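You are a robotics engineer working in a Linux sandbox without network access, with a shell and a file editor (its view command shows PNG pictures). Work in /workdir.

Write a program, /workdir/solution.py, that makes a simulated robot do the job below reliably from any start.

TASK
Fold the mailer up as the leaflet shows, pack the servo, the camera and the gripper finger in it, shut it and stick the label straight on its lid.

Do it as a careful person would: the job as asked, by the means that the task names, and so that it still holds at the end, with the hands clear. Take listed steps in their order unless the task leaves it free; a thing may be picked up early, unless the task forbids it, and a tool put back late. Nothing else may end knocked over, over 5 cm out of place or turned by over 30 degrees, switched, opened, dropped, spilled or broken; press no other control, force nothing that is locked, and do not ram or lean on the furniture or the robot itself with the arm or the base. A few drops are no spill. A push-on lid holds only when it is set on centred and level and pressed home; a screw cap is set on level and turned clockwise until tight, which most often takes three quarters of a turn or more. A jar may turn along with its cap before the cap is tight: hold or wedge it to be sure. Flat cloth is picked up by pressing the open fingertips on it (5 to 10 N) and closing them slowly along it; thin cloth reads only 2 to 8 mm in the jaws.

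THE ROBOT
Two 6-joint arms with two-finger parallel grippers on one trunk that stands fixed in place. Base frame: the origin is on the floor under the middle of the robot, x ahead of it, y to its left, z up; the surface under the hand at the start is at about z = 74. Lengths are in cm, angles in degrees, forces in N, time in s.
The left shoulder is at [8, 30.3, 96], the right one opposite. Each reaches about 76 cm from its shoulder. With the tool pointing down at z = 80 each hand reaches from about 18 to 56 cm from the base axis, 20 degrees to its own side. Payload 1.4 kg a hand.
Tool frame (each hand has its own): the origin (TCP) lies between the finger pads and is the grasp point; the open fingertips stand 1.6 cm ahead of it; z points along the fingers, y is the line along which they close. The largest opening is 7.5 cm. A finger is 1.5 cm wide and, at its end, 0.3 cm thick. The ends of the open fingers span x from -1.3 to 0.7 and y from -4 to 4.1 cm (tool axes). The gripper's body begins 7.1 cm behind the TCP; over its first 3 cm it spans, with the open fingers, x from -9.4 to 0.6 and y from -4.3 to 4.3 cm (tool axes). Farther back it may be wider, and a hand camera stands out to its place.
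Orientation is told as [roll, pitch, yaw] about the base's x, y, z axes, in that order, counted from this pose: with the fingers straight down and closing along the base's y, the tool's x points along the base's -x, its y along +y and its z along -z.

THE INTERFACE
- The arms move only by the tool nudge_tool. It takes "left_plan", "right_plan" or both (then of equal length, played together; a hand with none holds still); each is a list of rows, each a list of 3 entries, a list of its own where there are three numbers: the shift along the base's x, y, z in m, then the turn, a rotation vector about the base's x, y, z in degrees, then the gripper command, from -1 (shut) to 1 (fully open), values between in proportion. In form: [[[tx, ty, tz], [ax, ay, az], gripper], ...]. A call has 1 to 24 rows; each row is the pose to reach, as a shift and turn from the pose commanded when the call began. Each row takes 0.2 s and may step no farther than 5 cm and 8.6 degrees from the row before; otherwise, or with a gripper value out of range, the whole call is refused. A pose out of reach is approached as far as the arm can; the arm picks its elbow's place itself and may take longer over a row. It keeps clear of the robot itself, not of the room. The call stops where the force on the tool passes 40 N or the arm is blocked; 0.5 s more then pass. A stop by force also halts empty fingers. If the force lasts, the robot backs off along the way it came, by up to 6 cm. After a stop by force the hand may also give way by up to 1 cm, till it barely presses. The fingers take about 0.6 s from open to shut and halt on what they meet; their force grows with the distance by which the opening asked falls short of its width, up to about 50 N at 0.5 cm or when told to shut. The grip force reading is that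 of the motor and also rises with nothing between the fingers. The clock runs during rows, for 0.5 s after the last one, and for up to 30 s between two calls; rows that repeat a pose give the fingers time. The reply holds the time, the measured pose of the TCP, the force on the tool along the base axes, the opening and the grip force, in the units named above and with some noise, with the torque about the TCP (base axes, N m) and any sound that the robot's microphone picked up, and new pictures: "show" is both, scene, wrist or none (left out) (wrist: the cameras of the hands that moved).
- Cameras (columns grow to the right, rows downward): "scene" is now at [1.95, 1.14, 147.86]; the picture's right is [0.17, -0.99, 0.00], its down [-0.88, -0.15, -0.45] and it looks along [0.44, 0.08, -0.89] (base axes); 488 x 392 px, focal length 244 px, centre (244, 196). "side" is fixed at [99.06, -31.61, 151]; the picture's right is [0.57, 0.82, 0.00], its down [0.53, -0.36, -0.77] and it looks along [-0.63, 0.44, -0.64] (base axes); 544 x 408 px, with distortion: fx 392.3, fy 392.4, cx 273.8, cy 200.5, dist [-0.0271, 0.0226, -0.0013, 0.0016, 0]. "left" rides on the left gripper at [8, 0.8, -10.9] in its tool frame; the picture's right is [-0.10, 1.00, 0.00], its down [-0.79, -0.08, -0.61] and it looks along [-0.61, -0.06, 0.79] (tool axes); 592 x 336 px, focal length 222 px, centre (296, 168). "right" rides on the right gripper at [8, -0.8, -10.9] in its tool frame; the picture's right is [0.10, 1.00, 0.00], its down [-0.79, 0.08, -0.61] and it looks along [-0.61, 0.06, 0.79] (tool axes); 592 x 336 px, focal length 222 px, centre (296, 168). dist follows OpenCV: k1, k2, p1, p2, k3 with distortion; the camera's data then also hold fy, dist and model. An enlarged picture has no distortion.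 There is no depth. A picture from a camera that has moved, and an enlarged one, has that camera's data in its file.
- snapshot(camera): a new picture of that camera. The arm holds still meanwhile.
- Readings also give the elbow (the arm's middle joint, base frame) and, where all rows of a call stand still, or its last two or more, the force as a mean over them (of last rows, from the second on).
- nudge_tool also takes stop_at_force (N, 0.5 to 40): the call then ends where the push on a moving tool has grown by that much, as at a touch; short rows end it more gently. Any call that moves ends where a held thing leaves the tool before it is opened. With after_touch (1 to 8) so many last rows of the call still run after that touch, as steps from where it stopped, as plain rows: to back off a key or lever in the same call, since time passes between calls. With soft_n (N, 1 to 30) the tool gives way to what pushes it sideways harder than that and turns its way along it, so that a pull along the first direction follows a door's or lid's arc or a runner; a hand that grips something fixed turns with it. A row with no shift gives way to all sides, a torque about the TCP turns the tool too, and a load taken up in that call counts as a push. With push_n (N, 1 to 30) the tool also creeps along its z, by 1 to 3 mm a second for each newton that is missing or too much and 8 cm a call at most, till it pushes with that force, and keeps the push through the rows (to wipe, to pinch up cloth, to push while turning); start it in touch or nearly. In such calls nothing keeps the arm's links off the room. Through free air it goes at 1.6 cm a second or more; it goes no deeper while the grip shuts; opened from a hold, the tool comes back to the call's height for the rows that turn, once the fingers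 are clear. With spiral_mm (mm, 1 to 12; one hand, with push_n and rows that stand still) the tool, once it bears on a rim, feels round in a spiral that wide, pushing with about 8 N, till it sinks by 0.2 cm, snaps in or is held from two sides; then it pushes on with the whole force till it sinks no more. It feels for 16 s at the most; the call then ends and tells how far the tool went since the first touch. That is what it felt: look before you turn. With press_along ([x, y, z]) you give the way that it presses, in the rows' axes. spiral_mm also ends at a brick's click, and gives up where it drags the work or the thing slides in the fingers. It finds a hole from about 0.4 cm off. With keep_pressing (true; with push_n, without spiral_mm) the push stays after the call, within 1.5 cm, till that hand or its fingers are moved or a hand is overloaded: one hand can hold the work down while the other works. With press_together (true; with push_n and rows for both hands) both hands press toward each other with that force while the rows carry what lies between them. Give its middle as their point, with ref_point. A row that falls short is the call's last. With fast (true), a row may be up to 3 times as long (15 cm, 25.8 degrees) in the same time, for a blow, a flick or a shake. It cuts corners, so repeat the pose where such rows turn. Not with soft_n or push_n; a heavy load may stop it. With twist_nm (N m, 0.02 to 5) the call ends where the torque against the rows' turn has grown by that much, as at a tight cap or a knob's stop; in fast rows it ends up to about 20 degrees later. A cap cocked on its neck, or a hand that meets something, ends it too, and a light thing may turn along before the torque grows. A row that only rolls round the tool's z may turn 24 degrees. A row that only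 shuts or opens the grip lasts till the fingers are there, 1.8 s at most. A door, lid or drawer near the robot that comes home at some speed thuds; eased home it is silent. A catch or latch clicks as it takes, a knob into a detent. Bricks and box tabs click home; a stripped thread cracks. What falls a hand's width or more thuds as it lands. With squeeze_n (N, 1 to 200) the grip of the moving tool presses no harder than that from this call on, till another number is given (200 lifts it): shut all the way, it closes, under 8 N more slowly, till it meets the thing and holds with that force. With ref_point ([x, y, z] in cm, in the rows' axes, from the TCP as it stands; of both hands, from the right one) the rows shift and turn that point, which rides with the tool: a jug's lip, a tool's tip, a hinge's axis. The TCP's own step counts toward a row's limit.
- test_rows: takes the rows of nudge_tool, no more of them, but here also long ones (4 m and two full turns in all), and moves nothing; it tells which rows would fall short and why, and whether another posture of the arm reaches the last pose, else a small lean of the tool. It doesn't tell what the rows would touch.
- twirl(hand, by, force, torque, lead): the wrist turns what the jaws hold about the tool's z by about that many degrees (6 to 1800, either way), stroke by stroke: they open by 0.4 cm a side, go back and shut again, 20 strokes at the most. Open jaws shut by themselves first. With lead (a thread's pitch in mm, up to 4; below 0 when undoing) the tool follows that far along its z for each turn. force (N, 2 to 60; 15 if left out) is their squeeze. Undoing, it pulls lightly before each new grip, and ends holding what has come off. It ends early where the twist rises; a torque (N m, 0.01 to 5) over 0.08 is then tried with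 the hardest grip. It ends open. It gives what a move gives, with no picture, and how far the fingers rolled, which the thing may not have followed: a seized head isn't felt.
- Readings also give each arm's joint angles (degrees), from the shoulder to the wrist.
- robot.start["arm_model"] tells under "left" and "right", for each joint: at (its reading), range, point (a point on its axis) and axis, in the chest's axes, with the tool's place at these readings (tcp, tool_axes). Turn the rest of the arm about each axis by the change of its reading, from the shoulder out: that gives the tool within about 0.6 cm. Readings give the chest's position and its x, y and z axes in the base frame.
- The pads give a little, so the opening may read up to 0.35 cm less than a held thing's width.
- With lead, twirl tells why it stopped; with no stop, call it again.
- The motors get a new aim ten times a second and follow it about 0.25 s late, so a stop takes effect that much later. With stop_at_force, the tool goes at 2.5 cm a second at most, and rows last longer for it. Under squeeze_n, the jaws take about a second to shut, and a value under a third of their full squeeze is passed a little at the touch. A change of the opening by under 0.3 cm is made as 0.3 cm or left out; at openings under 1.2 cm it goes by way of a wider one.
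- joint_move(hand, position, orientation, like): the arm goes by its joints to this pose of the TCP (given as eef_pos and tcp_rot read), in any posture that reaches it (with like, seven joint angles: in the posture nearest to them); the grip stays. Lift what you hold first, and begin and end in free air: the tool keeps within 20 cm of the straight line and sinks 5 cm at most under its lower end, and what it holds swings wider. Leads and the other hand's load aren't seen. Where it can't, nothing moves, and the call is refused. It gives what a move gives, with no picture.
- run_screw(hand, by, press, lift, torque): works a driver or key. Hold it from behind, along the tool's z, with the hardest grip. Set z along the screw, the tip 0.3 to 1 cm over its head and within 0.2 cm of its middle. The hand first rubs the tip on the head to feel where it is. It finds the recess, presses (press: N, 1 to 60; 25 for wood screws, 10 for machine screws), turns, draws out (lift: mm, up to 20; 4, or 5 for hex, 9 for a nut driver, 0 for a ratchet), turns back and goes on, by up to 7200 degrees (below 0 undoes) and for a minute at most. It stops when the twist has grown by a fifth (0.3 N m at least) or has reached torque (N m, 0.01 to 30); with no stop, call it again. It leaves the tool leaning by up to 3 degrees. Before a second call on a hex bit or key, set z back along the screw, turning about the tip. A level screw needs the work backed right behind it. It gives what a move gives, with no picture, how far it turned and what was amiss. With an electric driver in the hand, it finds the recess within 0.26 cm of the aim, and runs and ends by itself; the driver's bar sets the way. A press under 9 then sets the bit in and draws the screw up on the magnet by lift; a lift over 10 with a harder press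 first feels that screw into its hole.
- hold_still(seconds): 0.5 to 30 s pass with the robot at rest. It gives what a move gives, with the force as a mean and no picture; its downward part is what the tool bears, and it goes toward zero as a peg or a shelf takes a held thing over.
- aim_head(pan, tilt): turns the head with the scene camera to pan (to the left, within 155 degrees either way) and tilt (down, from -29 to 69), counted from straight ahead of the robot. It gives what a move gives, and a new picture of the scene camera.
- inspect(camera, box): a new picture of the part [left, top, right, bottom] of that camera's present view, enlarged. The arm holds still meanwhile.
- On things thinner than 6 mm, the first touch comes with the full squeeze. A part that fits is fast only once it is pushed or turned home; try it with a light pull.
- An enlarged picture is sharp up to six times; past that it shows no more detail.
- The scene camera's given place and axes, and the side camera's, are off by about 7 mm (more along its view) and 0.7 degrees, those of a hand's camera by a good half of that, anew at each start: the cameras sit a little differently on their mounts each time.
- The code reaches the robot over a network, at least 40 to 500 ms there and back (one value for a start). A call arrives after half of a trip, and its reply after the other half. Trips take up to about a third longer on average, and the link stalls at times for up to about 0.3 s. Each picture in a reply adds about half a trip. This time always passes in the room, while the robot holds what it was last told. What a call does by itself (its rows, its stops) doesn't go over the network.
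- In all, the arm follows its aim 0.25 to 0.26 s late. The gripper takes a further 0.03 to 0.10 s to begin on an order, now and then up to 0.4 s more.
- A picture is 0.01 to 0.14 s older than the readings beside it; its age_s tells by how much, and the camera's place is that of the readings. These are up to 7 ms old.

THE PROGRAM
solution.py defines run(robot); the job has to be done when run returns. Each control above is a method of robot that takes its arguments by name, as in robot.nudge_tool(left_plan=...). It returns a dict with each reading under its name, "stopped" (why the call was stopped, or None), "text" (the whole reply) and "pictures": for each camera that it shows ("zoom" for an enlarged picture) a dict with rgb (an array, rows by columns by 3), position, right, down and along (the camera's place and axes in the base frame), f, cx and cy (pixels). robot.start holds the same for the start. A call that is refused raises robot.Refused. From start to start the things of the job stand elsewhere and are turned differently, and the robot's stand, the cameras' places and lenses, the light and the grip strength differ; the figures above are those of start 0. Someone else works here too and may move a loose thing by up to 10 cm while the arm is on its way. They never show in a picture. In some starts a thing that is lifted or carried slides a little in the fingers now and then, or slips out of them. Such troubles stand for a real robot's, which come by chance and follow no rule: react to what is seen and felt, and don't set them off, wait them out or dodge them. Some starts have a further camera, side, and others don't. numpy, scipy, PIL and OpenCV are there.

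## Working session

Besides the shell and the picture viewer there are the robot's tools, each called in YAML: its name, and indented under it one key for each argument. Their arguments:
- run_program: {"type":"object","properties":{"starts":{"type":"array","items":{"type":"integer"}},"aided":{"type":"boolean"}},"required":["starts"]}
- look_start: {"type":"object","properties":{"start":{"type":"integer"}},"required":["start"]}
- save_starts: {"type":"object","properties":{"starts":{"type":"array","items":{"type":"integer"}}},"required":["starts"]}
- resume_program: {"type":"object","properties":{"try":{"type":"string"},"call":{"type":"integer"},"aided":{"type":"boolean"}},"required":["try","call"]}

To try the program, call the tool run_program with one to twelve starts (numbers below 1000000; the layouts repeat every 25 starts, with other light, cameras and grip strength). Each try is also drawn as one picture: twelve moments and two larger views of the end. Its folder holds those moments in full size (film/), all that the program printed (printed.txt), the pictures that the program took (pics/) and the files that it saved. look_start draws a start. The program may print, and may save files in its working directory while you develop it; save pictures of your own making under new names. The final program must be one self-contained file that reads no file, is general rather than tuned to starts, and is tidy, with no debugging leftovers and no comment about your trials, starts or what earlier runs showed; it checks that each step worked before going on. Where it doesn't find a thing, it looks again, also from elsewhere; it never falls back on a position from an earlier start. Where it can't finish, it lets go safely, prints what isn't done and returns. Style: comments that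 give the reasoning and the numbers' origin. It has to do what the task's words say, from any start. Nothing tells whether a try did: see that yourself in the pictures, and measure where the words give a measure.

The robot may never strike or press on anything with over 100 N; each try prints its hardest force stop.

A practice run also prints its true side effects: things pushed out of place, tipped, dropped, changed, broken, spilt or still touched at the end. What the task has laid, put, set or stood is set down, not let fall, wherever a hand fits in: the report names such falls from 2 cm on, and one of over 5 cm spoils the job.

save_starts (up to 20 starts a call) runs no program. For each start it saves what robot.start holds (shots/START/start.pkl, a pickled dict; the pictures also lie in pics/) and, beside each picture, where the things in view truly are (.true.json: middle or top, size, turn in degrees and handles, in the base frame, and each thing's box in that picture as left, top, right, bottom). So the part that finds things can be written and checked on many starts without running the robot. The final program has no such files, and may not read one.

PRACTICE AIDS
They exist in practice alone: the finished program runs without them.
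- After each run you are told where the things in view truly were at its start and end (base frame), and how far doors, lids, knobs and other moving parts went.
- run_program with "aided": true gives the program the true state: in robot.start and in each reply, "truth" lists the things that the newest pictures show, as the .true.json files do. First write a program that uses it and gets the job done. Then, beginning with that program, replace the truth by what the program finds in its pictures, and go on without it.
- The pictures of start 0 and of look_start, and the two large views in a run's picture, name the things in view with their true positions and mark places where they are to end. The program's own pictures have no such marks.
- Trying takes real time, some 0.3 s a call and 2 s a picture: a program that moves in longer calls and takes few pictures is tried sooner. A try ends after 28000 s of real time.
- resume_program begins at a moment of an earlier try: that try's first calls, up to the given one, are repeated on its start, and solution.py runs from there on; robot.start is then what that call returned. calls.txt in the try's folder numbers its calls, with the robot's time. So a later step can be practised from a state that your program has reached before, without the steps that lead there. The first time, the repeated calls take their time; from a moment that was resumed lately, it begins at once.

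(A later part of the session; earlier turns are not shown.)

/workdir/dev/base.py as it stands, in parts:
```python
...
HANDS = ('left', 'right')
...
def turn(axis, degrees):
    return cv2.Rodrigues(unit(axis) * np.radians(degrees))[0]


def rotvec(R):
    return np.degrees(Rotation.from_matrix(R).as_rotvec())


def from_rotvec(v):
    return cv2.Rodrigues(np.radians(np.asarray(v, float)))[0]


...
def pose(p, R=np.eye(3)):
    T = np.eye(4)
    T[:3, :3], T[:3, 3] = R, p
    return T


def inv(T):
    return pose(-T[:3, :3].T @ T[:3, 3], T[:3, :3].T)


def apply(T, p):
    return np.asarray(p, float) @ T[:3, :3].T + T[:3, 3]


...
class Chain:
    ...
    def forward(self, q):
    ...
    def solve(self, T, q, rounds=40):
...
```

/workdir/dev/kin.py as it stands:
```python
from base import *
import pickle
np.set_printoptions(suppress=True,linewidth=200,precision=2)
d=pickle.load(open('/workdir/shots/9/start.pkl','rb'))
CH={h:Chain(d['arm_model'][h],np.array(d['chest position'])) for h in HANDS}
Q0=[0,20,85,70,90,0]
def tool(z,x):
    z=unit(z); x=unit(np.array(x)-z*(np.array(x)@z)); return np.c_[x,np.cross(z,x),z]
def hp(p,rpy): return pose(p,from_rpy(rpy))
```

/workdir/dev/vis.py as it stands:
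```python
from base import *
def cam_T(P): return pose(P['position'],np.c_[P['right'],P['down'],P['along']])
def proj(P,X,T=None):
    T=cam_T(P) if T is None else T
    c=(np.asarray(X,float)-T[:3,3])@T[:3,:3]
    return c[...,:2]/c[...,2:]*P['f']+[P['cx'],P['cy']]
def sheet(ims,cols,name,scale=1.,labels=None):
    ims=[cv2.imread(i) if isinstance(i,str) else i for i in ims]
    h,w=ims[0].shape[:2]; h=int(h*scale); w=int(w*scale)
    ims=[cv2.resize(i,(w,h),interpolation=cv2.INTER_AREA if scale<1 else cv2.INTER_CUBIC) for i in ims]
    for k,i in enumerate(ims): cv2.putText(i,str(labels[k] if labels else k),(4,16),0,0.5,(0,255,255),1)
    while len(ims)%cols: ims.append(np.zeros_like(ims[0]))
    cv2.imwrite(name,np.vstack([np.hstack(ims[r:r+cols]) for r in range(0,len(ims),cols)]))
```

View /workdir/dev/t.png

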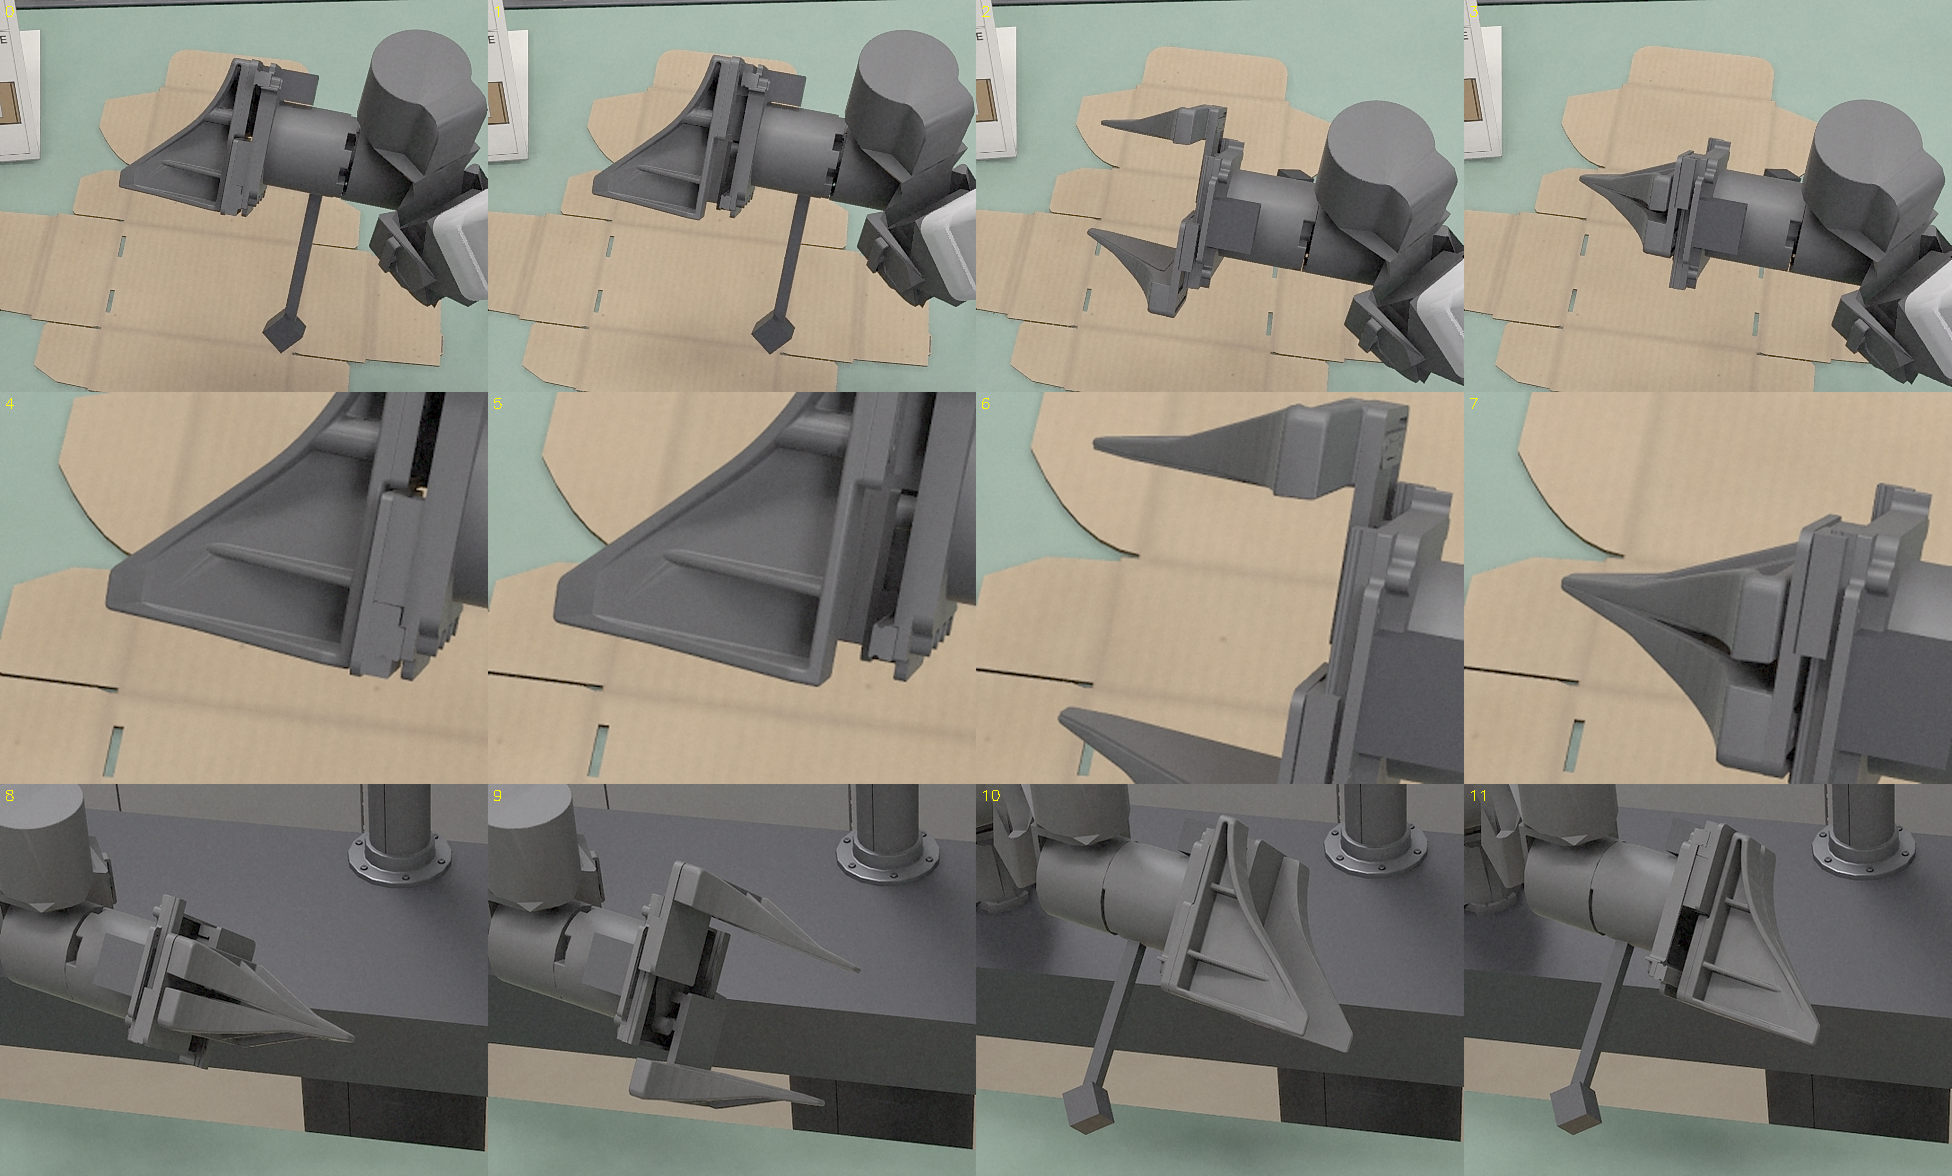

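```bash
cd /workdir/dev && python3 - <<'E'
from vis import *
import pickle
out,st=pickle.load(open('/workdir/runs/005_start9/data.pkl','rb'))
def rect(P,T,a,b,ra,rb,off,S=30):
    A,B=np.meshgrid(np.arange(ra[0],ra[1],1/S),np.arange(rb[1],rb[0],-1/S))
    X=np.zeros(A.shape+(3,)); X[...,a]=A; X[...,b]=B; X[...,3-a-b]=off
    uv=proj(P,apply(T,X)).astype(np.float32)
    im=cv2.remap(P['rgb'][:,:,::-1],uv[...,0]-.5,uv[...,1]-.5,cv2.INTER_CUBIC)
    im=(255*(im/255.)**0.6).astype(np.uint8)
    for x in range(int(ra[0]),int(ra[1])+1):
        c=int((x-ra[0])*S); cv2.line(im,(c,0),(c,im.shape[0]),(0,0,255) if x==0 else (200,120,0),1) if x%2==0 else None; cv2.putText(im,str(x),(c+2,12),0,0.4,(0,0,0),1) if x%2==0 else None
    for y in range(int(rb[0]),int(rb[1])+1):
        c=int((rb[1]-y)*S); cv2.line(im,(0,c),(im.shape[1],c),(0,0,255) if y==0 else (200,120,0),1) if y%2==0 else None; cv2.putText(im,str(y),(2,c-2),0,0.4,(0,0,0),1) if y%2==0 else None
    return im
g=[o for o in out if o[0]=='grip']
i1=rect(g[0][1],g[0][2],2,0,(-22,4),(-12,12),0.5*np.sign((g[0][1]['position']-g[0][2][:3,3])@g[0][2][:3,1]))
i2=rect(g[6][1],g[6][2],2,1,(-22,4),(-12,12),-2)
cv2.imwrite('t.png',np.hstack([i1,i2]))
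print(apply(inv(g[0][2]),g[0][1]['position']),apply(inv(g[6][2]),g[6][1]['position']))
E
```

```text
[ -2.61187799  57.09391378 -12.64251569] [-57.4482342   -4.2691193  -12.99096256]
```

View /workdir/dev/t.png

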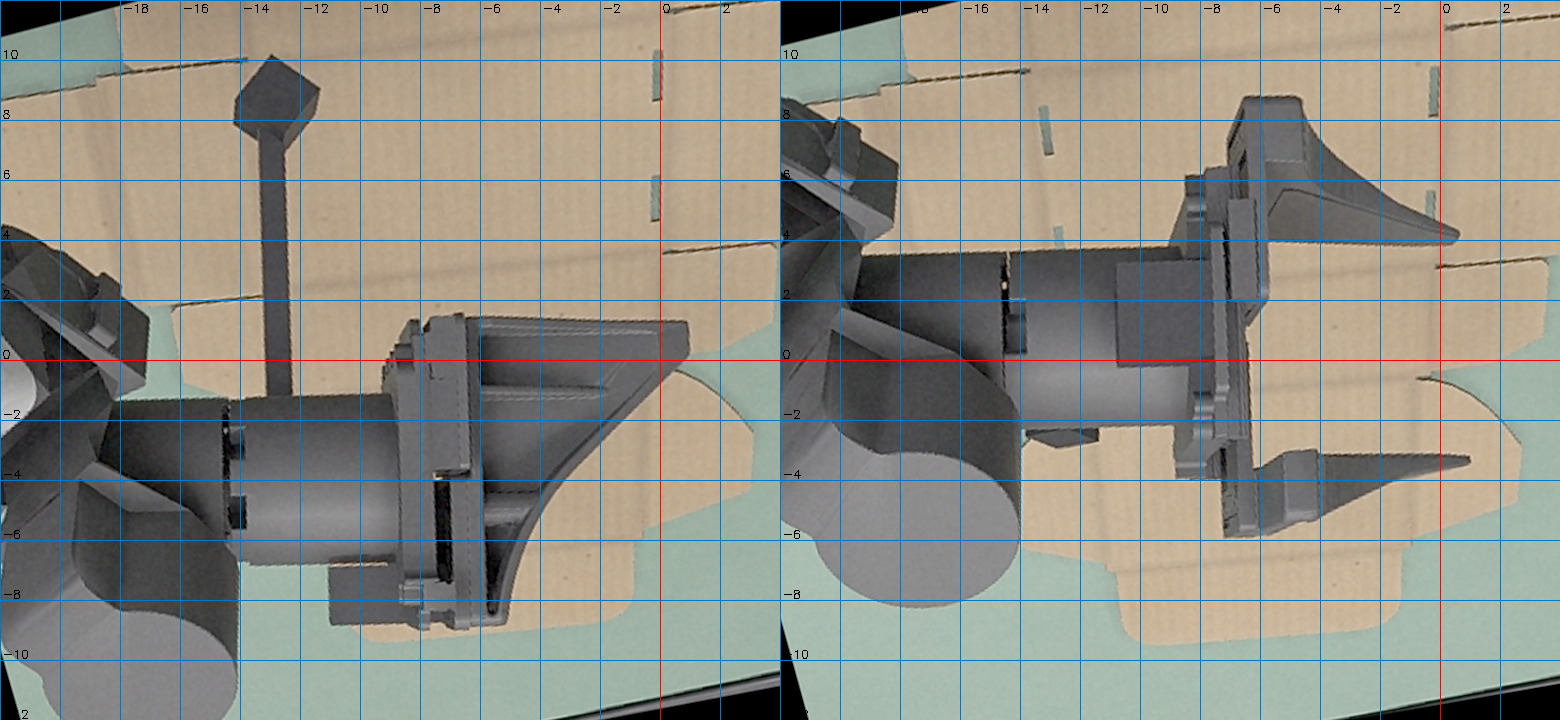

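```bash
cd /workdir/dev && cat >> vis.py <<'E'
def rect(P,T,ra,rb,S=30,a=0,b=1,off=0,grid=2,gamma=0.7,cT=None):
    A,B=np.meshgrid(np.arange(ra[0],ra[1],1/S),np.arange(rb[1],rb[0],-1/S))
    X=np.zeros(A.shape+(3,)); X[...,a]=A; X[...,b]=B; X[...,3-a-b]=off
    uv=proj(P,apply(T,X),cT).astype(np.float32)
    im=cv2.remap(P['rgb'][:,:,::-1],uv[...,0]-.5,uv[...,1]-.5,cv2.INTER_CUBIC)
    im=(255*(im/255.)**gamma).astype(np.uint8)
    if grid:
        for x in range(int(ra[0]),int(ra[1])+1):
            if x%grid==0:
                c=int(round((x-ra[0])*S)); im[:,min(c,im.shape[1]-1)]=im[:,min(c,im.shape[1]-1)]*0.75; cv2.putText(im,str(x),(c+2,12),0,0.4,(0,0,255),1)
        for y in range(int(rb[0]),int(rb[1])+1):
            if y%grid==0:
                c=int(round((rb[1]-y)*S)); im[min(c,im.shape[0]-1)]=im[min(c,im.shape[0]-1)]*0.75; cv2.putText(im,str(y),(2,c-2),0,0.4,(0,0,255),1)
    return im
E
python3 - <<'E'
from vis import *
import pickle
out,st=pickle.load(open('/workdir/runs/005_start9/data.pkl','rb'))
B=[o[1] for o in out if o[0]=='blank']
M=pose([41.5,-2.2,74.28],turn([0,0,1],-100.2))
ims=[rect(P,M,(-26,26),(-15,33),S=28) for P in B]
im=ims[0].copy()
for i in ims[1:]:
    m=cv2.erode((i.sum(2)>60).astype(np.uint8),np.ones((5,5)))>0
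    im[m]=i[m]
cv2.imwrite('t.png',im)
E
```

```text
(no output)
```

View /workdir/dev/t.png

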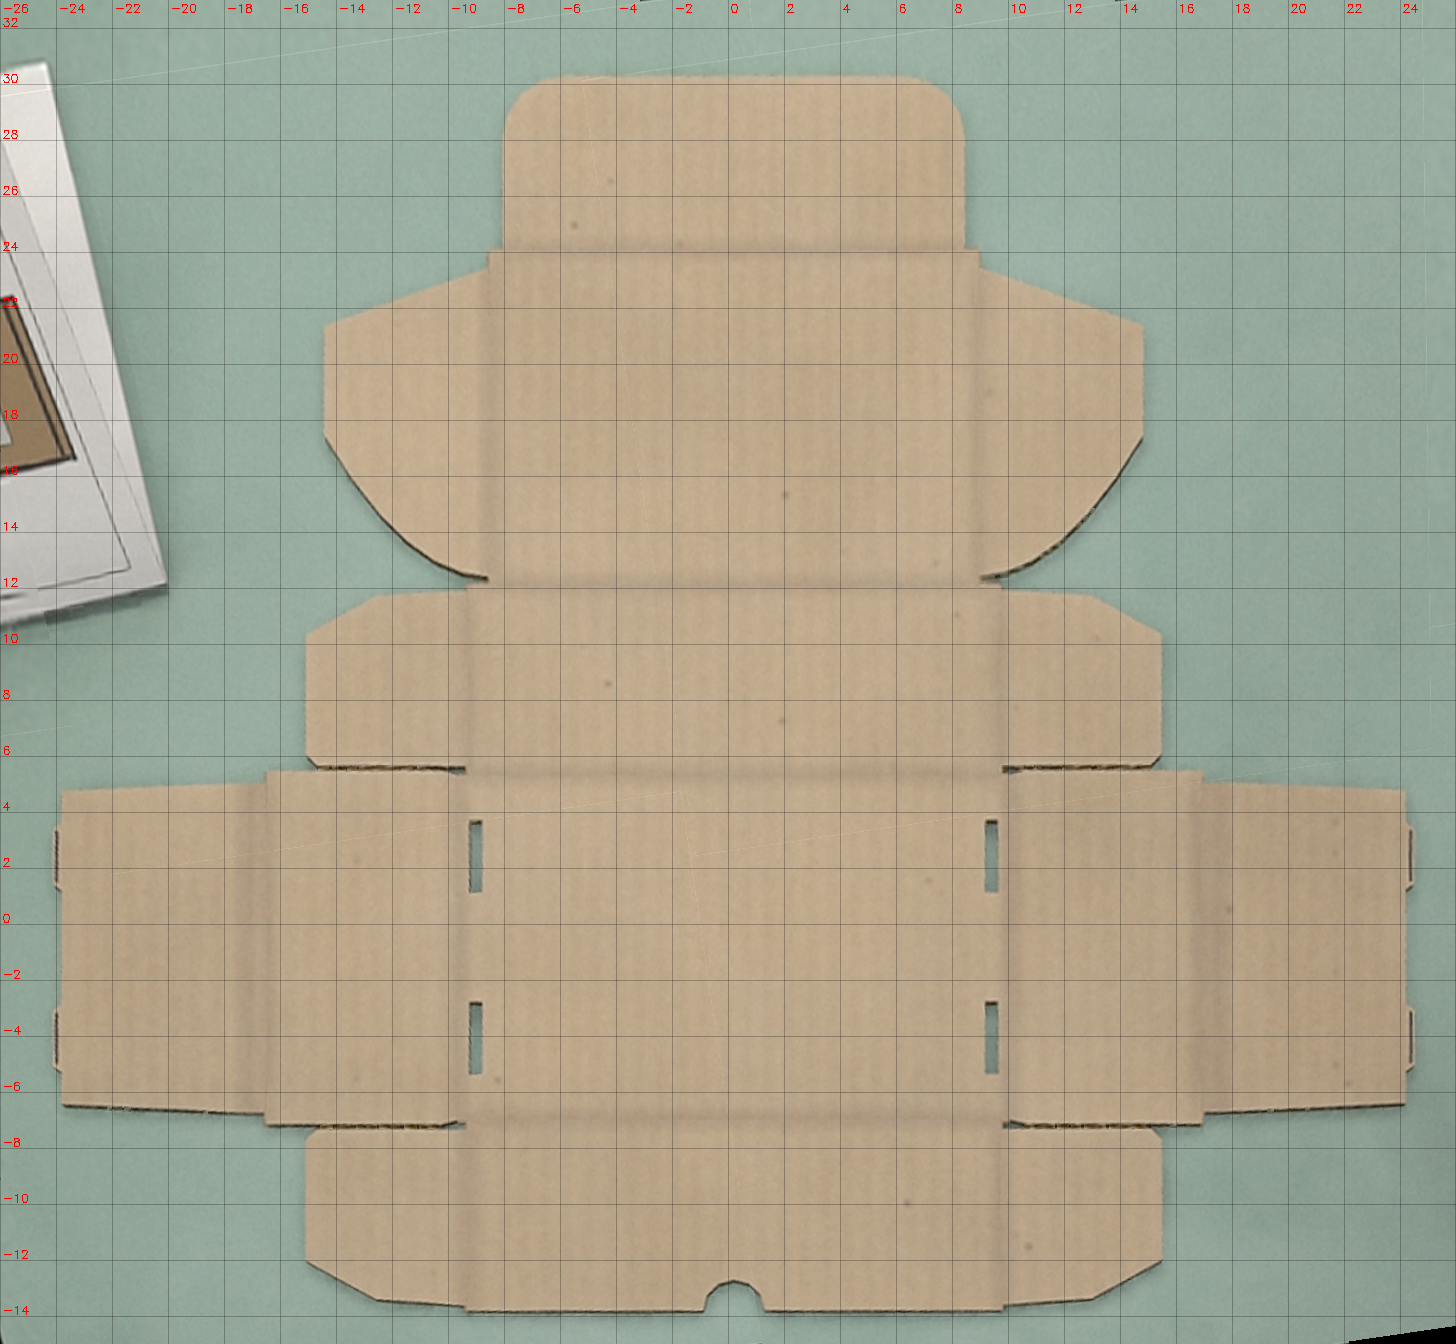

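```bash
cd /workdir/dev && cat > fit0.py <<'E'
from vis import *
from scipy.ndimage import map_coordinates
HALF=[(0,31.05),(6.0,31.05),(7.1,30.75),(7.92,29.93),(8.22,28.8),(8.22,24.89),(8.72,24.89),(8.72,24.2),(14.6,22.15),(14.6,18.2),(13.6,16.6),(12.4,15.05),(11.3,14.15),(10,13.45),(8.8,13.2),(8.72,12.95),(9.55,12.95),(9.55,12.75),(12.75,12.5),(15.28,11.15),(15.28,6.85),(14.9,6.4),(16.72,6.28),(16.72,5.9),(24.0,5.55),(24.0,4.4),(24.25,4.2),(24.25,2.2),(24,2.0),(24,-2.0),(24.25,-2.2),(24.25,-4.2),(24,-4.4),(24.0,-5.55),(16.72,-5.9),(16.72,-6.28),(14.9,-6.4),(15.28,-6.85),(15.28,-11.2),(12.75,-12.55),(9.55,-12.8),(9.55,-12.97),(1.1,-12.97),(0.78,-12.2),(0,-11.87)]
OUT=np.array(HALF+[(-u,v) for u,v in HALF[-2:0:-1]])
def samples(poly,step=0.5,trim=0.25):
    P=[];N=[]
    for a,b in zip(poly,np.roll(poly,-1,0)):
        L=np.linalg.norm(b-a)
        if L<0.9: continue
        d=(b-a)/L
        for s in np.linspace(trim,L-trim,max(1,int(L/step))):
            P.append(a+s*d);N.append([-d[1],d[0]])
    return np.array(P),np.array(N)
SP,SN=samples(OUT)
def chroma(rgb):
    f=cv2.GaussianBlur(rgb.astype(np.float32),(0,0),0.6)
    return (f[...,0]-f[...,1])/(f.sum(2)+30), f.mean(2)
def edges(P,C,M,reach,ch):
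    # C: camera pose, M: mailer pose (z at table)
    cm=apply(inv(M),C[:3,3])
    z=np.where(((cm[:2]-SP)*SN).sum(1)>0,0.0,0.28)
    X=apply(M,np.c_[SP,z]); X2=apply(M,np.c_[SP+0.05*np.c_[SN[:,1],-SN[:,0]],z]); X3=apply(M,np.c_[SP+0.05*SN,z])
    dep=(X-C[:3,3])@C[:3,2]
    uv=proj(P,X,C); t=proj(P,X2,C)-uv; n=np.c_[-t[:,1],t[:,0]]; n/=np.linalg.norm(n,axis=1)[:,None]
    n*=np.sign(((proj(P,X3,C)-uv)*n).sum(1))[:,None]
    s=np.arange(-reach-3,reach+3.01,0.5)
    pts=uv[:,None]+s[None,:,None]*n[:,None]
    c=map_coordinates(ch[0],[pts[...,1]-.5,pts[...,0]-.5],order=1,cval=np.nan)
    br=map_coordinates(ch[1],[pts[...,1]-.5,pts[...,0]-.5],order=1,cval=np.nan)
    hi,lo=0.06,-0.07
    res=[]
    for i in range(len(X)):
        if dep[i]<3: continue
        ci=c[i]; inner=ci[:-12]; outer=ci[12:]
        good=(inner>0.03)&(outer<-0.035)&(br[i][12:]>45)&(br[i][:-12]>30)
        if not good.any(): continue
        k=np.where(good)[0]; k=k[np.argmin(np.abs(s[k+6]))]
        a,b=k,k
        while a>0 and good[a-1]: a-=1
        while b<len(good)-1 and good[b+1]: b+=1
        k=(a+b)//2
        seg=ci[k:k+13]; w=np.clip((seg-seg[-1])/(seg[0]-seg[-1]),0,1)
        pos=s[k]+0.5*(w.sum()-0.5)
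        res.append((i,pos))
    if not res: return None
    i=np.array([r[0] for r in res]); pos=np.array([r[1] for r in res])
    return np.c_[SP,z][i],uv[i]+pos[:,None]*n[i],n[i]
def dT(x): return pose(x[:3],from_rotvec(x[3:]))
def fit_cam(P,M,C0=None,reaches=(30,14,6,3)):
    C0=cam_T(P) if C0 is None else C0; ch=chroma(P['rgb']); x=np.zeros(6)
    for reach in reaches:
        X,uv,n=edges(P,C0@dT(x),M,reach,ch); Xw=apply(M,X)
        f=lambda x:np.r_[((proj(P,Xw,C0@dT(x))-uv)*n).sum(1),x[:3]*0.2,x[3:]*0.05]
        x=least_squares(f,x,loss='cauchy',f_scale=max(0.5,reach/5)).x
    r=f(x)[:-6]
    return C0@dT(x),len(r),np.median(np.abs(r)),(X,uv,n,r)
E
cat > a1.py <<'E'
from fit0 import *
import pickle
np.set_printoptions(suppress=True,linewidth=200,precision=2)
out,st=pickle.load(open('/workdir/runs/005_start9/data.pkl','rb'))
M=pose([41.5,-2.2,74.0],turn([0,0,1],-100.2))
ims=[];data=[];R=[]
for h,P,T,q in out:
    if h in HANDS or h=='blank':
        C,n,med,(X,uv,nn,r)=fit_cam(P,M)
        C0=cam_T(P)
        if h in HANDS:
            Tt=C@inv(C0)@T
            print(h,q,n,round(med,2),'tcp err',Tt[:3,3]-T[:3,3],'rot',rotvec(Tt[:3,:3]@T[:3,:3].T),'cam in tool',(inv(T)@C0)[:3,3])
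            data.append((h,q,T,C0,C))
            im=P['rgb'][:,:,::-1].copy()
            for p in proj(P,apply(M,X),C): cv2.circle(im,(int(p[0]),int(p[1])),1,(0,0,255),-1)
            ims.append(im)
        else: print('scene',n,med,C[:3,3]-C0[:3,3],rotvec(C[:3,:3]@C0[:3,:3].T))
pickle.dump(data,open('cal9.pkl','wb'))
sheet(ims[:12],3,'t.png')
E
python3 a1.py
```

```text
scene 320 0.11922535320260916 [ 0.9   0.02 -0.08] [ 0.03  0.04 -0.02]
scene 95 0.16850379365784895 [ 0.81 -0.   -0.05] [ 0.01 -0.02  0.01]
scene 94 0.1835469670165284 [ 0.95  0.2  -0.01] [-0.08  0.09 -0.05]
scene 91 0.13204445137530701 [ 0.96  0.79 -0.16] [-0.38  0.03 -0.25]
scene 84 0.15868147045463663 [ 0.7  -0.76 -0.24] [ 0.43 -0.13  0.23]
right [35.3 52.9 40.6 85.7 89.3 35.3] 201 0.16 tcp err [ 0.59 -0.31 -0.82] rot [-0.27  1.54  4.09] cam in tool [  7.99  -0.75 -10.94]
right [35.3 53.5 58.4 67.8 89.4 35.5] 152 0.2 tcp err [ 0.52 -0.4  -0.86] rot [-0.31  1.6   4.16] cam in tool [  7.99  -0.76 -10.94]
right [ 40.4  56.4  53.8  70.2  90.  -19.2] 112 0.12 tcp err [ 0.49 -0.14 -1.04] rot [-0.41  1.1   4.09] cam in tool [  8.01  -0.8  -10.92]
right [ 43.8  47.8  70.3  62.7  89.9 -75.5] 123 0.11 tcp err [ 0.05  0.03 -1.12] rot [-0.41  0.83  4.15] cam in tool [  8.02  -0.82 -10.94]
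right [33.2 47.3 71.5 62.1 89.9 77.9] 161 0.17 tcp err [ 0.18 -0.52 -0.88] rot [-0.08  1.8   4.48] cam in tool [  8.    -0.75 -10.94]
right [ 52.6  24.  115.7  21.8 113.2  48.9] 227 0.12 tcp err [ 0.74 -0.67 -0.91] rot [-3.31  1.69  3.89] cam in tool [  7.97  -0.76 -10.91]
right [ 55.   22.  121.   14.6 119.1  49.1] 231 0.12 tcp err [ 0.83 -0.66 -0.89] rot [-3.91  1.65  3.66] cam in tool [  8.02  -0.77 -10.94]
right [17.8 34.4 98.6 33.1 57.3 22.5] 143 0.16 tcp err [ 0.43  0.2  -0.6 ] rot [-0.09 -1.41  3.97] cam in tool [  7.99  -0.78 -10.93]
right [ 22.3  29.8 108.6  24.5  52.9 -60.9] 142 0.07 tcp err [ 0.28  0.59 -0.4 ] rot [-0.14 -2.16  3.13] cam in tool [  8.02  -0.78 -10.93]
right [32.3 49.9 69.8 75.7 79.8 30.8] 157 0.14 tcp err [ 0.52 -0.25 -0.83] rot [1.39 1.01 3.76] cam in tool [  8.01  -0.79 -10.96]
right [ 30.8  49.9  66.8  41.5  77.9 -26.5] 142 0.13 tcp err [ 0.34  0.36 -0.88] rot [-1.6  -0.57  4.15] cam in tool [  8.02  -0.79 -10.94]
right [27.8 52.9 66.7 58.5 89.8 27.3] 96 0.1 tcp err [ 0.41 -0.19 -0.71] rot [-0.18  1.47  4.48] cam in tool [  7.99  -0.77 -10.94]
right [44.4 33.8 93.2 52.7 89.8 44.3] 177 0.13 tcp err [ 0.54 -0.48 -0.9 ] rot [-0.74  1.53  4.19] cam in tool [  8.04  -0.74 -10.93]
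right [35.6 52.  59.6 66.7 89.9 35.7] 159 0.19 tcp err [ 0.47 -0.26 -0.84] rot [-0.44  1.51  4.34] cam in tool [  7.99  -0.75 -10.94]
left [37.4 55.2 35.4 88.6 89.4 37.3] 221 0.13 tcp err [-0.43 -0.69 -0.05] rot [ 0.08 -2.56 -0.22] cam in tool [  8.02   0.66 -10.97]
left [39.  62.8 41.  76.1 90.4 39.3] 163 0.14 tcp err [-0.43 -0.58 -0.13] rot [ 0.06 -2.6  -0.21] cam in tool [  8.01   0.67 -10.97]
left [ 43.9  68.3  32.4  79.4  90.9 -15.2] 177 0.13 tcp err [-0.53 -0.07 -0.18] rot [-0.42 -2.6  -0.21] cam in tool [  7.92   0.73 -10.98]
left [ 47.5  54.9  58.6  66.5  90.8 -71.8] 108 0.09 tcp err [-0.2   0.07  0.03] rot [-0.35 -2.37 -0.29] cam in tool [  7.92   0.83 -10.98]
left [37.4 55.1 58.4 68.4 90.3 81.9] 182 0.13 tcp err [-0.29 -0.94 -0.15] rot [ 0.36 -2.61 -0.58] cam in tool [  8.05   0.69 -10.98]
left [ 56.2  31.9 104.6  27.5 114.8  53.4] 257 0.09 tcp err [-0.73 -0.64  0.01] rot [-0.39 -2.48  0.02] cam in tool [  8.03   0.68 -10.96]
left [ 59.2  29.5 111.4  18.5 122.4  53.4] 268 0.11 tcp err [-0.81 -0.59  0.01] rot [-0.43 -2.43  0.08] cam in tool [  7.99   0.71 -10.95]
left [17.3 35.1 97.6 34.  57.2 22. ] 200 0.1 tcp err [-0.75 -0.25  0.24] rot [ 0.78 -2.77 -0.1 ] cam in tool [  7.97   0.7  -10.89]
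left [ 22.1  29.8 108.4  24.6  53.  -61. ] 210 0.09 tcp err [-0.45  0.5  -0.03] rot [ 0.3  -2.78  0.28] cam in tool [  7.9    0.79 -10.92]
left [32.4 49.6 70.2 75.9 79.9 31. ] 191 0.1 tcp err [-0.38 -0.5  -0.27] rot [-0.06 -3.2  -0.74] cam in tool [  8.     0.68 -10.99]
left [ 34.7  53.9  56.5  45.9  79.4 -22.6] 165 0.1 tcp err [-0.81 -0.17  0.03] rot [ 0.12 -2.69  0.06] cam in tool [  7.91   0.73 -10.95]
left [27.6 53.7 66.3 59.  89.9 27.4] 161 0.13 tcp err [-0.55 -0.49  0.01] rot [ 0.16 -2.63 -0.73] cam in tool [  8.     0.66 -10.95]
left [48.5 39.3 83.8 56.6 89.9 48.5] 173 0.09 tcp err [-0.64 -0.72 -0.15] rot [-0.29 -2.77 -0.3 ] cam in tool [  8.03   0.69 -10.95]
left [39.3 59.9 44.5 74.5 90.  39.8] 172 0.11 tcp err [-0.61 -0.78 -0.11] rot [ 0.06 -2.65 -0.44] cam in tool [  8.02   0.69 -10.97]
```

View /workdir/dev/t.png

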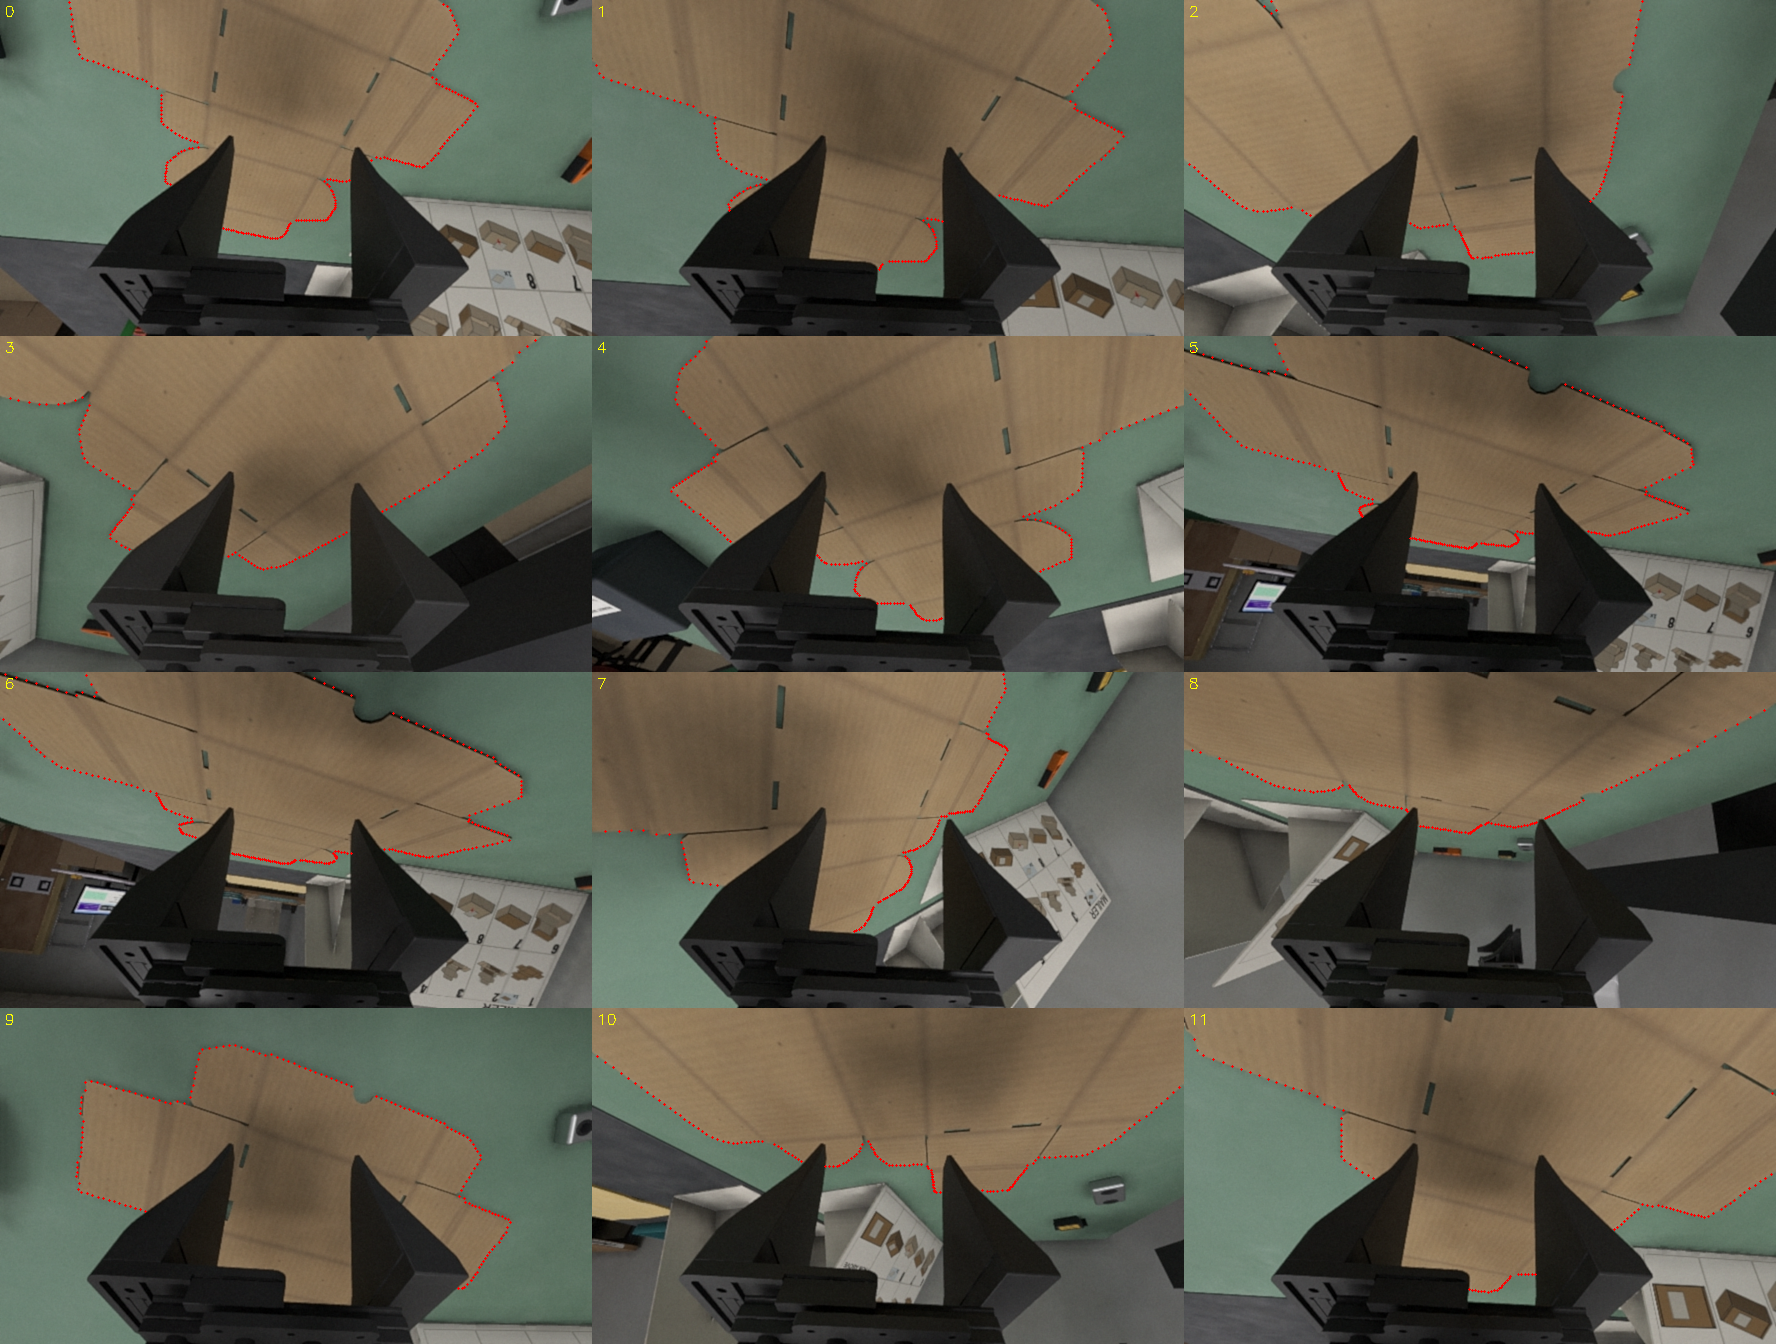

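```bash
cd /workdir/dev && cat > a2.py <<'E'
from fit0 import *
from kin import *
data=pickle.load(open('cal9.pkl','rb'))
def camtool(h):
    s=1 if h=='left' else -1
    return None
for h in HANDS:
    D=[d for d in data if d[0]==h]; ch=CH[h]
    K=[inv(ch.forward(d[1])[0])@d[3] for d in D]
    K0=pose(np.mean([k[:3,3] for k in K],0),Rotation.from_matrix([k[:3,:3] for k in K]).mean().as_matrix())
    print(K0.round(4),np.std([k[:3,3] for k in K],0))
    def grav(q):
        T,p,a=ch.forward(q)
        coms=[(p[1]+p[2])/2,(p[2]+p[3])/2,p[3],p[4],apply(T,[-4.4,0,-9])]; m=[1.3,1.0,0.45,0.4,0.75]; js=[1,2,3,4,5]
        tau=np.zeros(6)
        for c,mm,j in zip(coms,m,js):
            for i in range(j+1): tau[i]+=a[i]@np.cross((c-p[i])/100,[0,0,-9.81*mm])
        return tau
    qs=[ch.solve(d[3]@inv(K0),d[1])[0] for d in D]
    taus=[grav(q) for q in qs]
    for mode in (0,1,2):
        def f(x):
            r=[]
            for d,q,t in zip(D,qs,taus):
                dq=x[:6]+(x[12:18]*t if mode>=1 else 0)+(x[18:24]*np.tanh(t/0.05) if mode==2 else 0)
                C=ch.forward(q+dq)[0]@K0@dT(x[6:12])
                a=C@inv(K0); b=d[4]@inv(K0)
                r+=list(a[:3,3]-b[:3,3])+list(0.2*rotvec(a[:3,:3]@b[:3,:3].T))
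            return np.r_[r,x[:6]*0.01,x[6:9]*0.1,x[9:12]*0.1,x[12:]*0.02]
        x=least_squares(f,np.zeros(24)).x
        r=f(x)[:-24].reshape(-1,6)
        print(h,mode,x,'rms',r[:,:3].std(0),r[:,3:].std(0)*5)
    for d,q,t,rr in zip(D,qs,taus,r):
        qt=ch.solve(d[4]@inv(K0@dT(x[6:12])),q)[0]
        print(qt-q,t,rr[:3],rr[3:]*5)
E
python3 a2.py
```

```text
[[ -0.1   -0.79  -0.61   8.  ]
 [  1.    -0.08  -0.06   0.7 ]
 [ -0.    -0.61   0.79 -10.96]
 [  0.     0.     0.     1.  ]] [0.06 0.04 0.03]
left 0 [ 0.82 -0.67  1.67 -2.29  1.29  0.36 -0.39 -0.4  -0.54 -0.7   0.13  0.2   0.    0.    0.    0.    0.    0.    0.    0.    0.    0.    0.    0.  ] rms [0.09 0.13 0.16] [0.35 0.39 0.19]
left 1 [ 0.79 -3.04  2.2  -2.31  1.17  0.33 -0.41 -0.58 -0.31 -0.7   0.22  0.27  0.    0.16 -0.06  0.76  1.97  0.01  0.    0.    0.    0.    0.    0.  ] rms [0.08 0.13 0.12] [0.39 0.28 0.21]
left 2 [ 0.79 -2.41  2.01 -2.6   1.19  0.34 -0.41 -0.55 -0.34 -0.65  0.22  0.27 -0.    0.16 -0.1   0.25  2.3   0.01 -0.   -0.6   0.5   0.33 -0.15  0.12] rms [0.07 0.13 0.11] [0.39 0.24 0.2 ]
[ 0.62 -1.67  2.97 -2.39  1.01  0.43] [ 0.   12.15  5.25  0.19  0.01 -0.  ] [ 0.12 -0.19 -0.05] [-0.02 -0.32 -0.25]
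[ 0.5  -1.84  3.55 -3.32  1.05  0.35] [ 0.   12.84  5.36  0.16 -0.    0.  ] [-0.1  -0.17 -0.01] [ 0.34  0.18 -0.29]
[ 0.76 -2.01  4.25 -3.64  1.43  0.64] [ 0.   13.19  5.34  0.15 -0.01  0.  ] [ 0.02 -0.11  0.09] [-0.02  0.31 -0.33]
[ 1.35 -0.8   1.83 -2.35  2.1   1.14] [ 0.   12.21  5.28  0.15 -0.01 -0.  ] [0.15 0.18 0.1 ] [-0.59  0.66 -0.26]
[ 0.81 -1.99  3.8  -3.82  1.17  0.33] [ 0.   12.11  5.23  0.11 -0.    0.  ] [ 0.06 -0.02  0.08] [0.41 0.48 0.03]
[ 1.04 -0.96  1.35 -1.64  1.37  0.7 ] [ 0.    9.33  4.89  0.52 -0.23  0.  ] [-0.03  0.11  0.11] [-0.45  0.22 -0.22]
[ 1.18 -0.94  1.3  -1.4   1.5   0.8 ] [ 0.    8.89  4.75  0.6  -0.28  0.  ] [0.03 0.1  0.12] [-0.65  0.32 -0.26]
[ 0.48 -1.73  2.26 -2.28  1.12 -0.29] [ 0.    9.84  5.    0.45  0.3  -0.  ] [ 0.   -0.12 -0.15] [0.57 0.3  0.36]
[ 0.79 -2.16  2.55 -2.57  2.08  0.4 ] [0.   9.02 4.82 0.53 0.32 0.  ] [-0.   -0.08 -0.15] [-0.07  0.49 -0.14]
[ 0.59 -1.46  2.6  -3.46  1.08  0.28] [ 0.   11.17  4.77 -0.23  0.1  -0.  ] [-0.   -0.09  0.09] [ 0.23 -0.01 -0.19]
[ 1.16 -1.78  2.95 -2.61  2.02  0.39] [ 0.   12.69  5.87  0.7   0.09  0.  ] [ 0.19  0.04 -0.18] [-0.4   0.58  0.02]
[ 0.54 -1.7   2.88 -2.95  0.81 -0.15] [ 0.   11.94  5.16  0.18  0.    0.  ] [-0.01 -0.13 -0.06] [0.5  0.17 0.26]
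[ 0.94 -1.03  1.79 -2.54  1.22  0.67] [ 0.   10.39  5.07  0.16  0.   -0.  ] [-0.04  0.22  0.16] [ 0.13  0.12 -0.18]
[ 0.84 -1.71  3.22 -3.15  1.1   0.42] [ 0.   12.66  5.38  0.18  0.    0.  ] [ 0.06  0.04 -0.01] [ 0.31  0.22 -0.03]
[[  0.1   -0.79  -0.61   8.  ]
 [  1.     0.08   0.06  -0.76]
 [ -0.    -0.61   0.79 -10.94]
 [  0.     0.     0.     1.  ]] [0.03 0.02 0.03]
right 0 [-0.67  0.52 -0.3   0.51 -0.91 -4.87  0.23  0.06  0.85  0.58 -0.32 -0.38  0.    0.    0.    0.    0.    0.    0.    0.    0.    0.    0.    0.  ] rms [0.11 0.16 0.12] [0.18 0.23 0.18]
right 1 [-0.62  1.66 -0.83  0.61 -0.8  -4.83  0.2   0.02  0.81  0.57 -0.27 -0.33  0.   -0.08  0.    0.9  -1.58 -0.01  0.    0.    0.    0.    0.    0.  ] rms [0.08 0.14 0.1 ] [0.24 0.2  0.2 ]
right 2 [-0.63  1.31 -0.51  0.52 -0.79 -4.83  0.2   0.03  0.8   0.58 -0.28 -0.34 -0.   -0.07 -0.03  0.74 -0.77 -0.01 -0.    0.33 -0.13  0.11 -0.23 -0.26] rms [0.08 0.13 0.1 ] [0.25 0.19 0.2 ]
[-0.63  1.71 -2.7   1.78 -0.8  -4.61] [ 0.   12.    5.29  0.17  0.01 -0.  ] [-0.12 -0.09 -0.05] [ 0.08 -0.07  0.22]
[-0.64  1.08 -1.42  1.21 -0.77 -4.7 ] [ 0.   12.07  5.31  0.16  0.01 -0.  ] [-0.04 -0.   -0.01] [ 0.15 -0.12  0.15]
[-0.87  0.97 -0.95  0.8  -0.97 -4.87] [ 0.   12.32  5.31  0.15 -0.   -0.  ] [-0.08  0.12  0.14] [-0.04 -0.25  0.21]
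[-0.74  1.32 -1.42  1.39 -0.78 -4.8 ] [ 0.   11.41  5.17  0.14  0.   -0.  ] [-0.    0.12  0.12] [ 0.39 -0.4   0.14]
[-0.32  1.04 -1.29  1.24 -0.41 -4.72] [ 0.   11.33  5.15  0.13  0.    0.  ] [ 0.09 -0.09 -0.01] [ 0.47 -0.01 -0.2 ]
[-0.84  0.68  0.02  0.2  -0.75 -5.31] [ 0.    8.21  4.78  0.57 -0.21  0.  ] [0.03 0.14 0.08] [-0.29 -0.02 -0.32]
[-0.87  0.76  0.02  0.05 -0.78 -5.48] [ 0.    7.82  4.67  0.65 -0.25  0.  ] [-0.    0.11  0.09] [-0.3  -0.   -0.44]
[-0.36  0.54 -0.71  0.88 -0.78 -4.64] [ 0.    9.76  5.    0.46  0.29 -0.  ] [-0.01 -0.1  -0.14] [ 0.31  0.39 -0.01]
[-0.58  1.01 -1.34  1.54 -0.85 -4.87] [0.   8.99 4.81 0.53 0.32 0.  ] [-0.17  0.02 -0.12] [0.37 0.16 0.04]
[-0.72  0.87 -1.25  0.67 -0.61 -4.64] [ 0.   11.21  4.77 -0.22  0.1  -0.  ] [-0.15  0.13 -0.11] [0.46 0.2  0.15]
[-0.28  1.04 -1.16  1.24 -0.73 -4.7 ] [ 0.   12.16  5.73  0.66  0.11  0.  ] [ 0.07 -0.21  0.12] [ 0.31  0.05 -0.1 ]
[-0.39  0.87 -1.4   1.28 -0.87 -4.75] [ 0.   11.91  5.2   0.2   0.   -0.  ] [ 0.03 -0.22 -0.16] [-0.06 -0.06 -0.16]
[-0.76  0.77 -0.57  0.73 -0.52 -4.84] [ 0.    9.62  4.94  0.16  0.   -0.  ] [-0.05  0.18  0.  ] [0.24 0.16 0.12]
[-0.45  1.06 -1.44  1.18 -0.74 -4.68] [ 0.   11.98  5.34  0.2   0.   -0.  ] [ 0.02 -0.14 -0.02] [ 0.1  -0.04 -0.02]
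```

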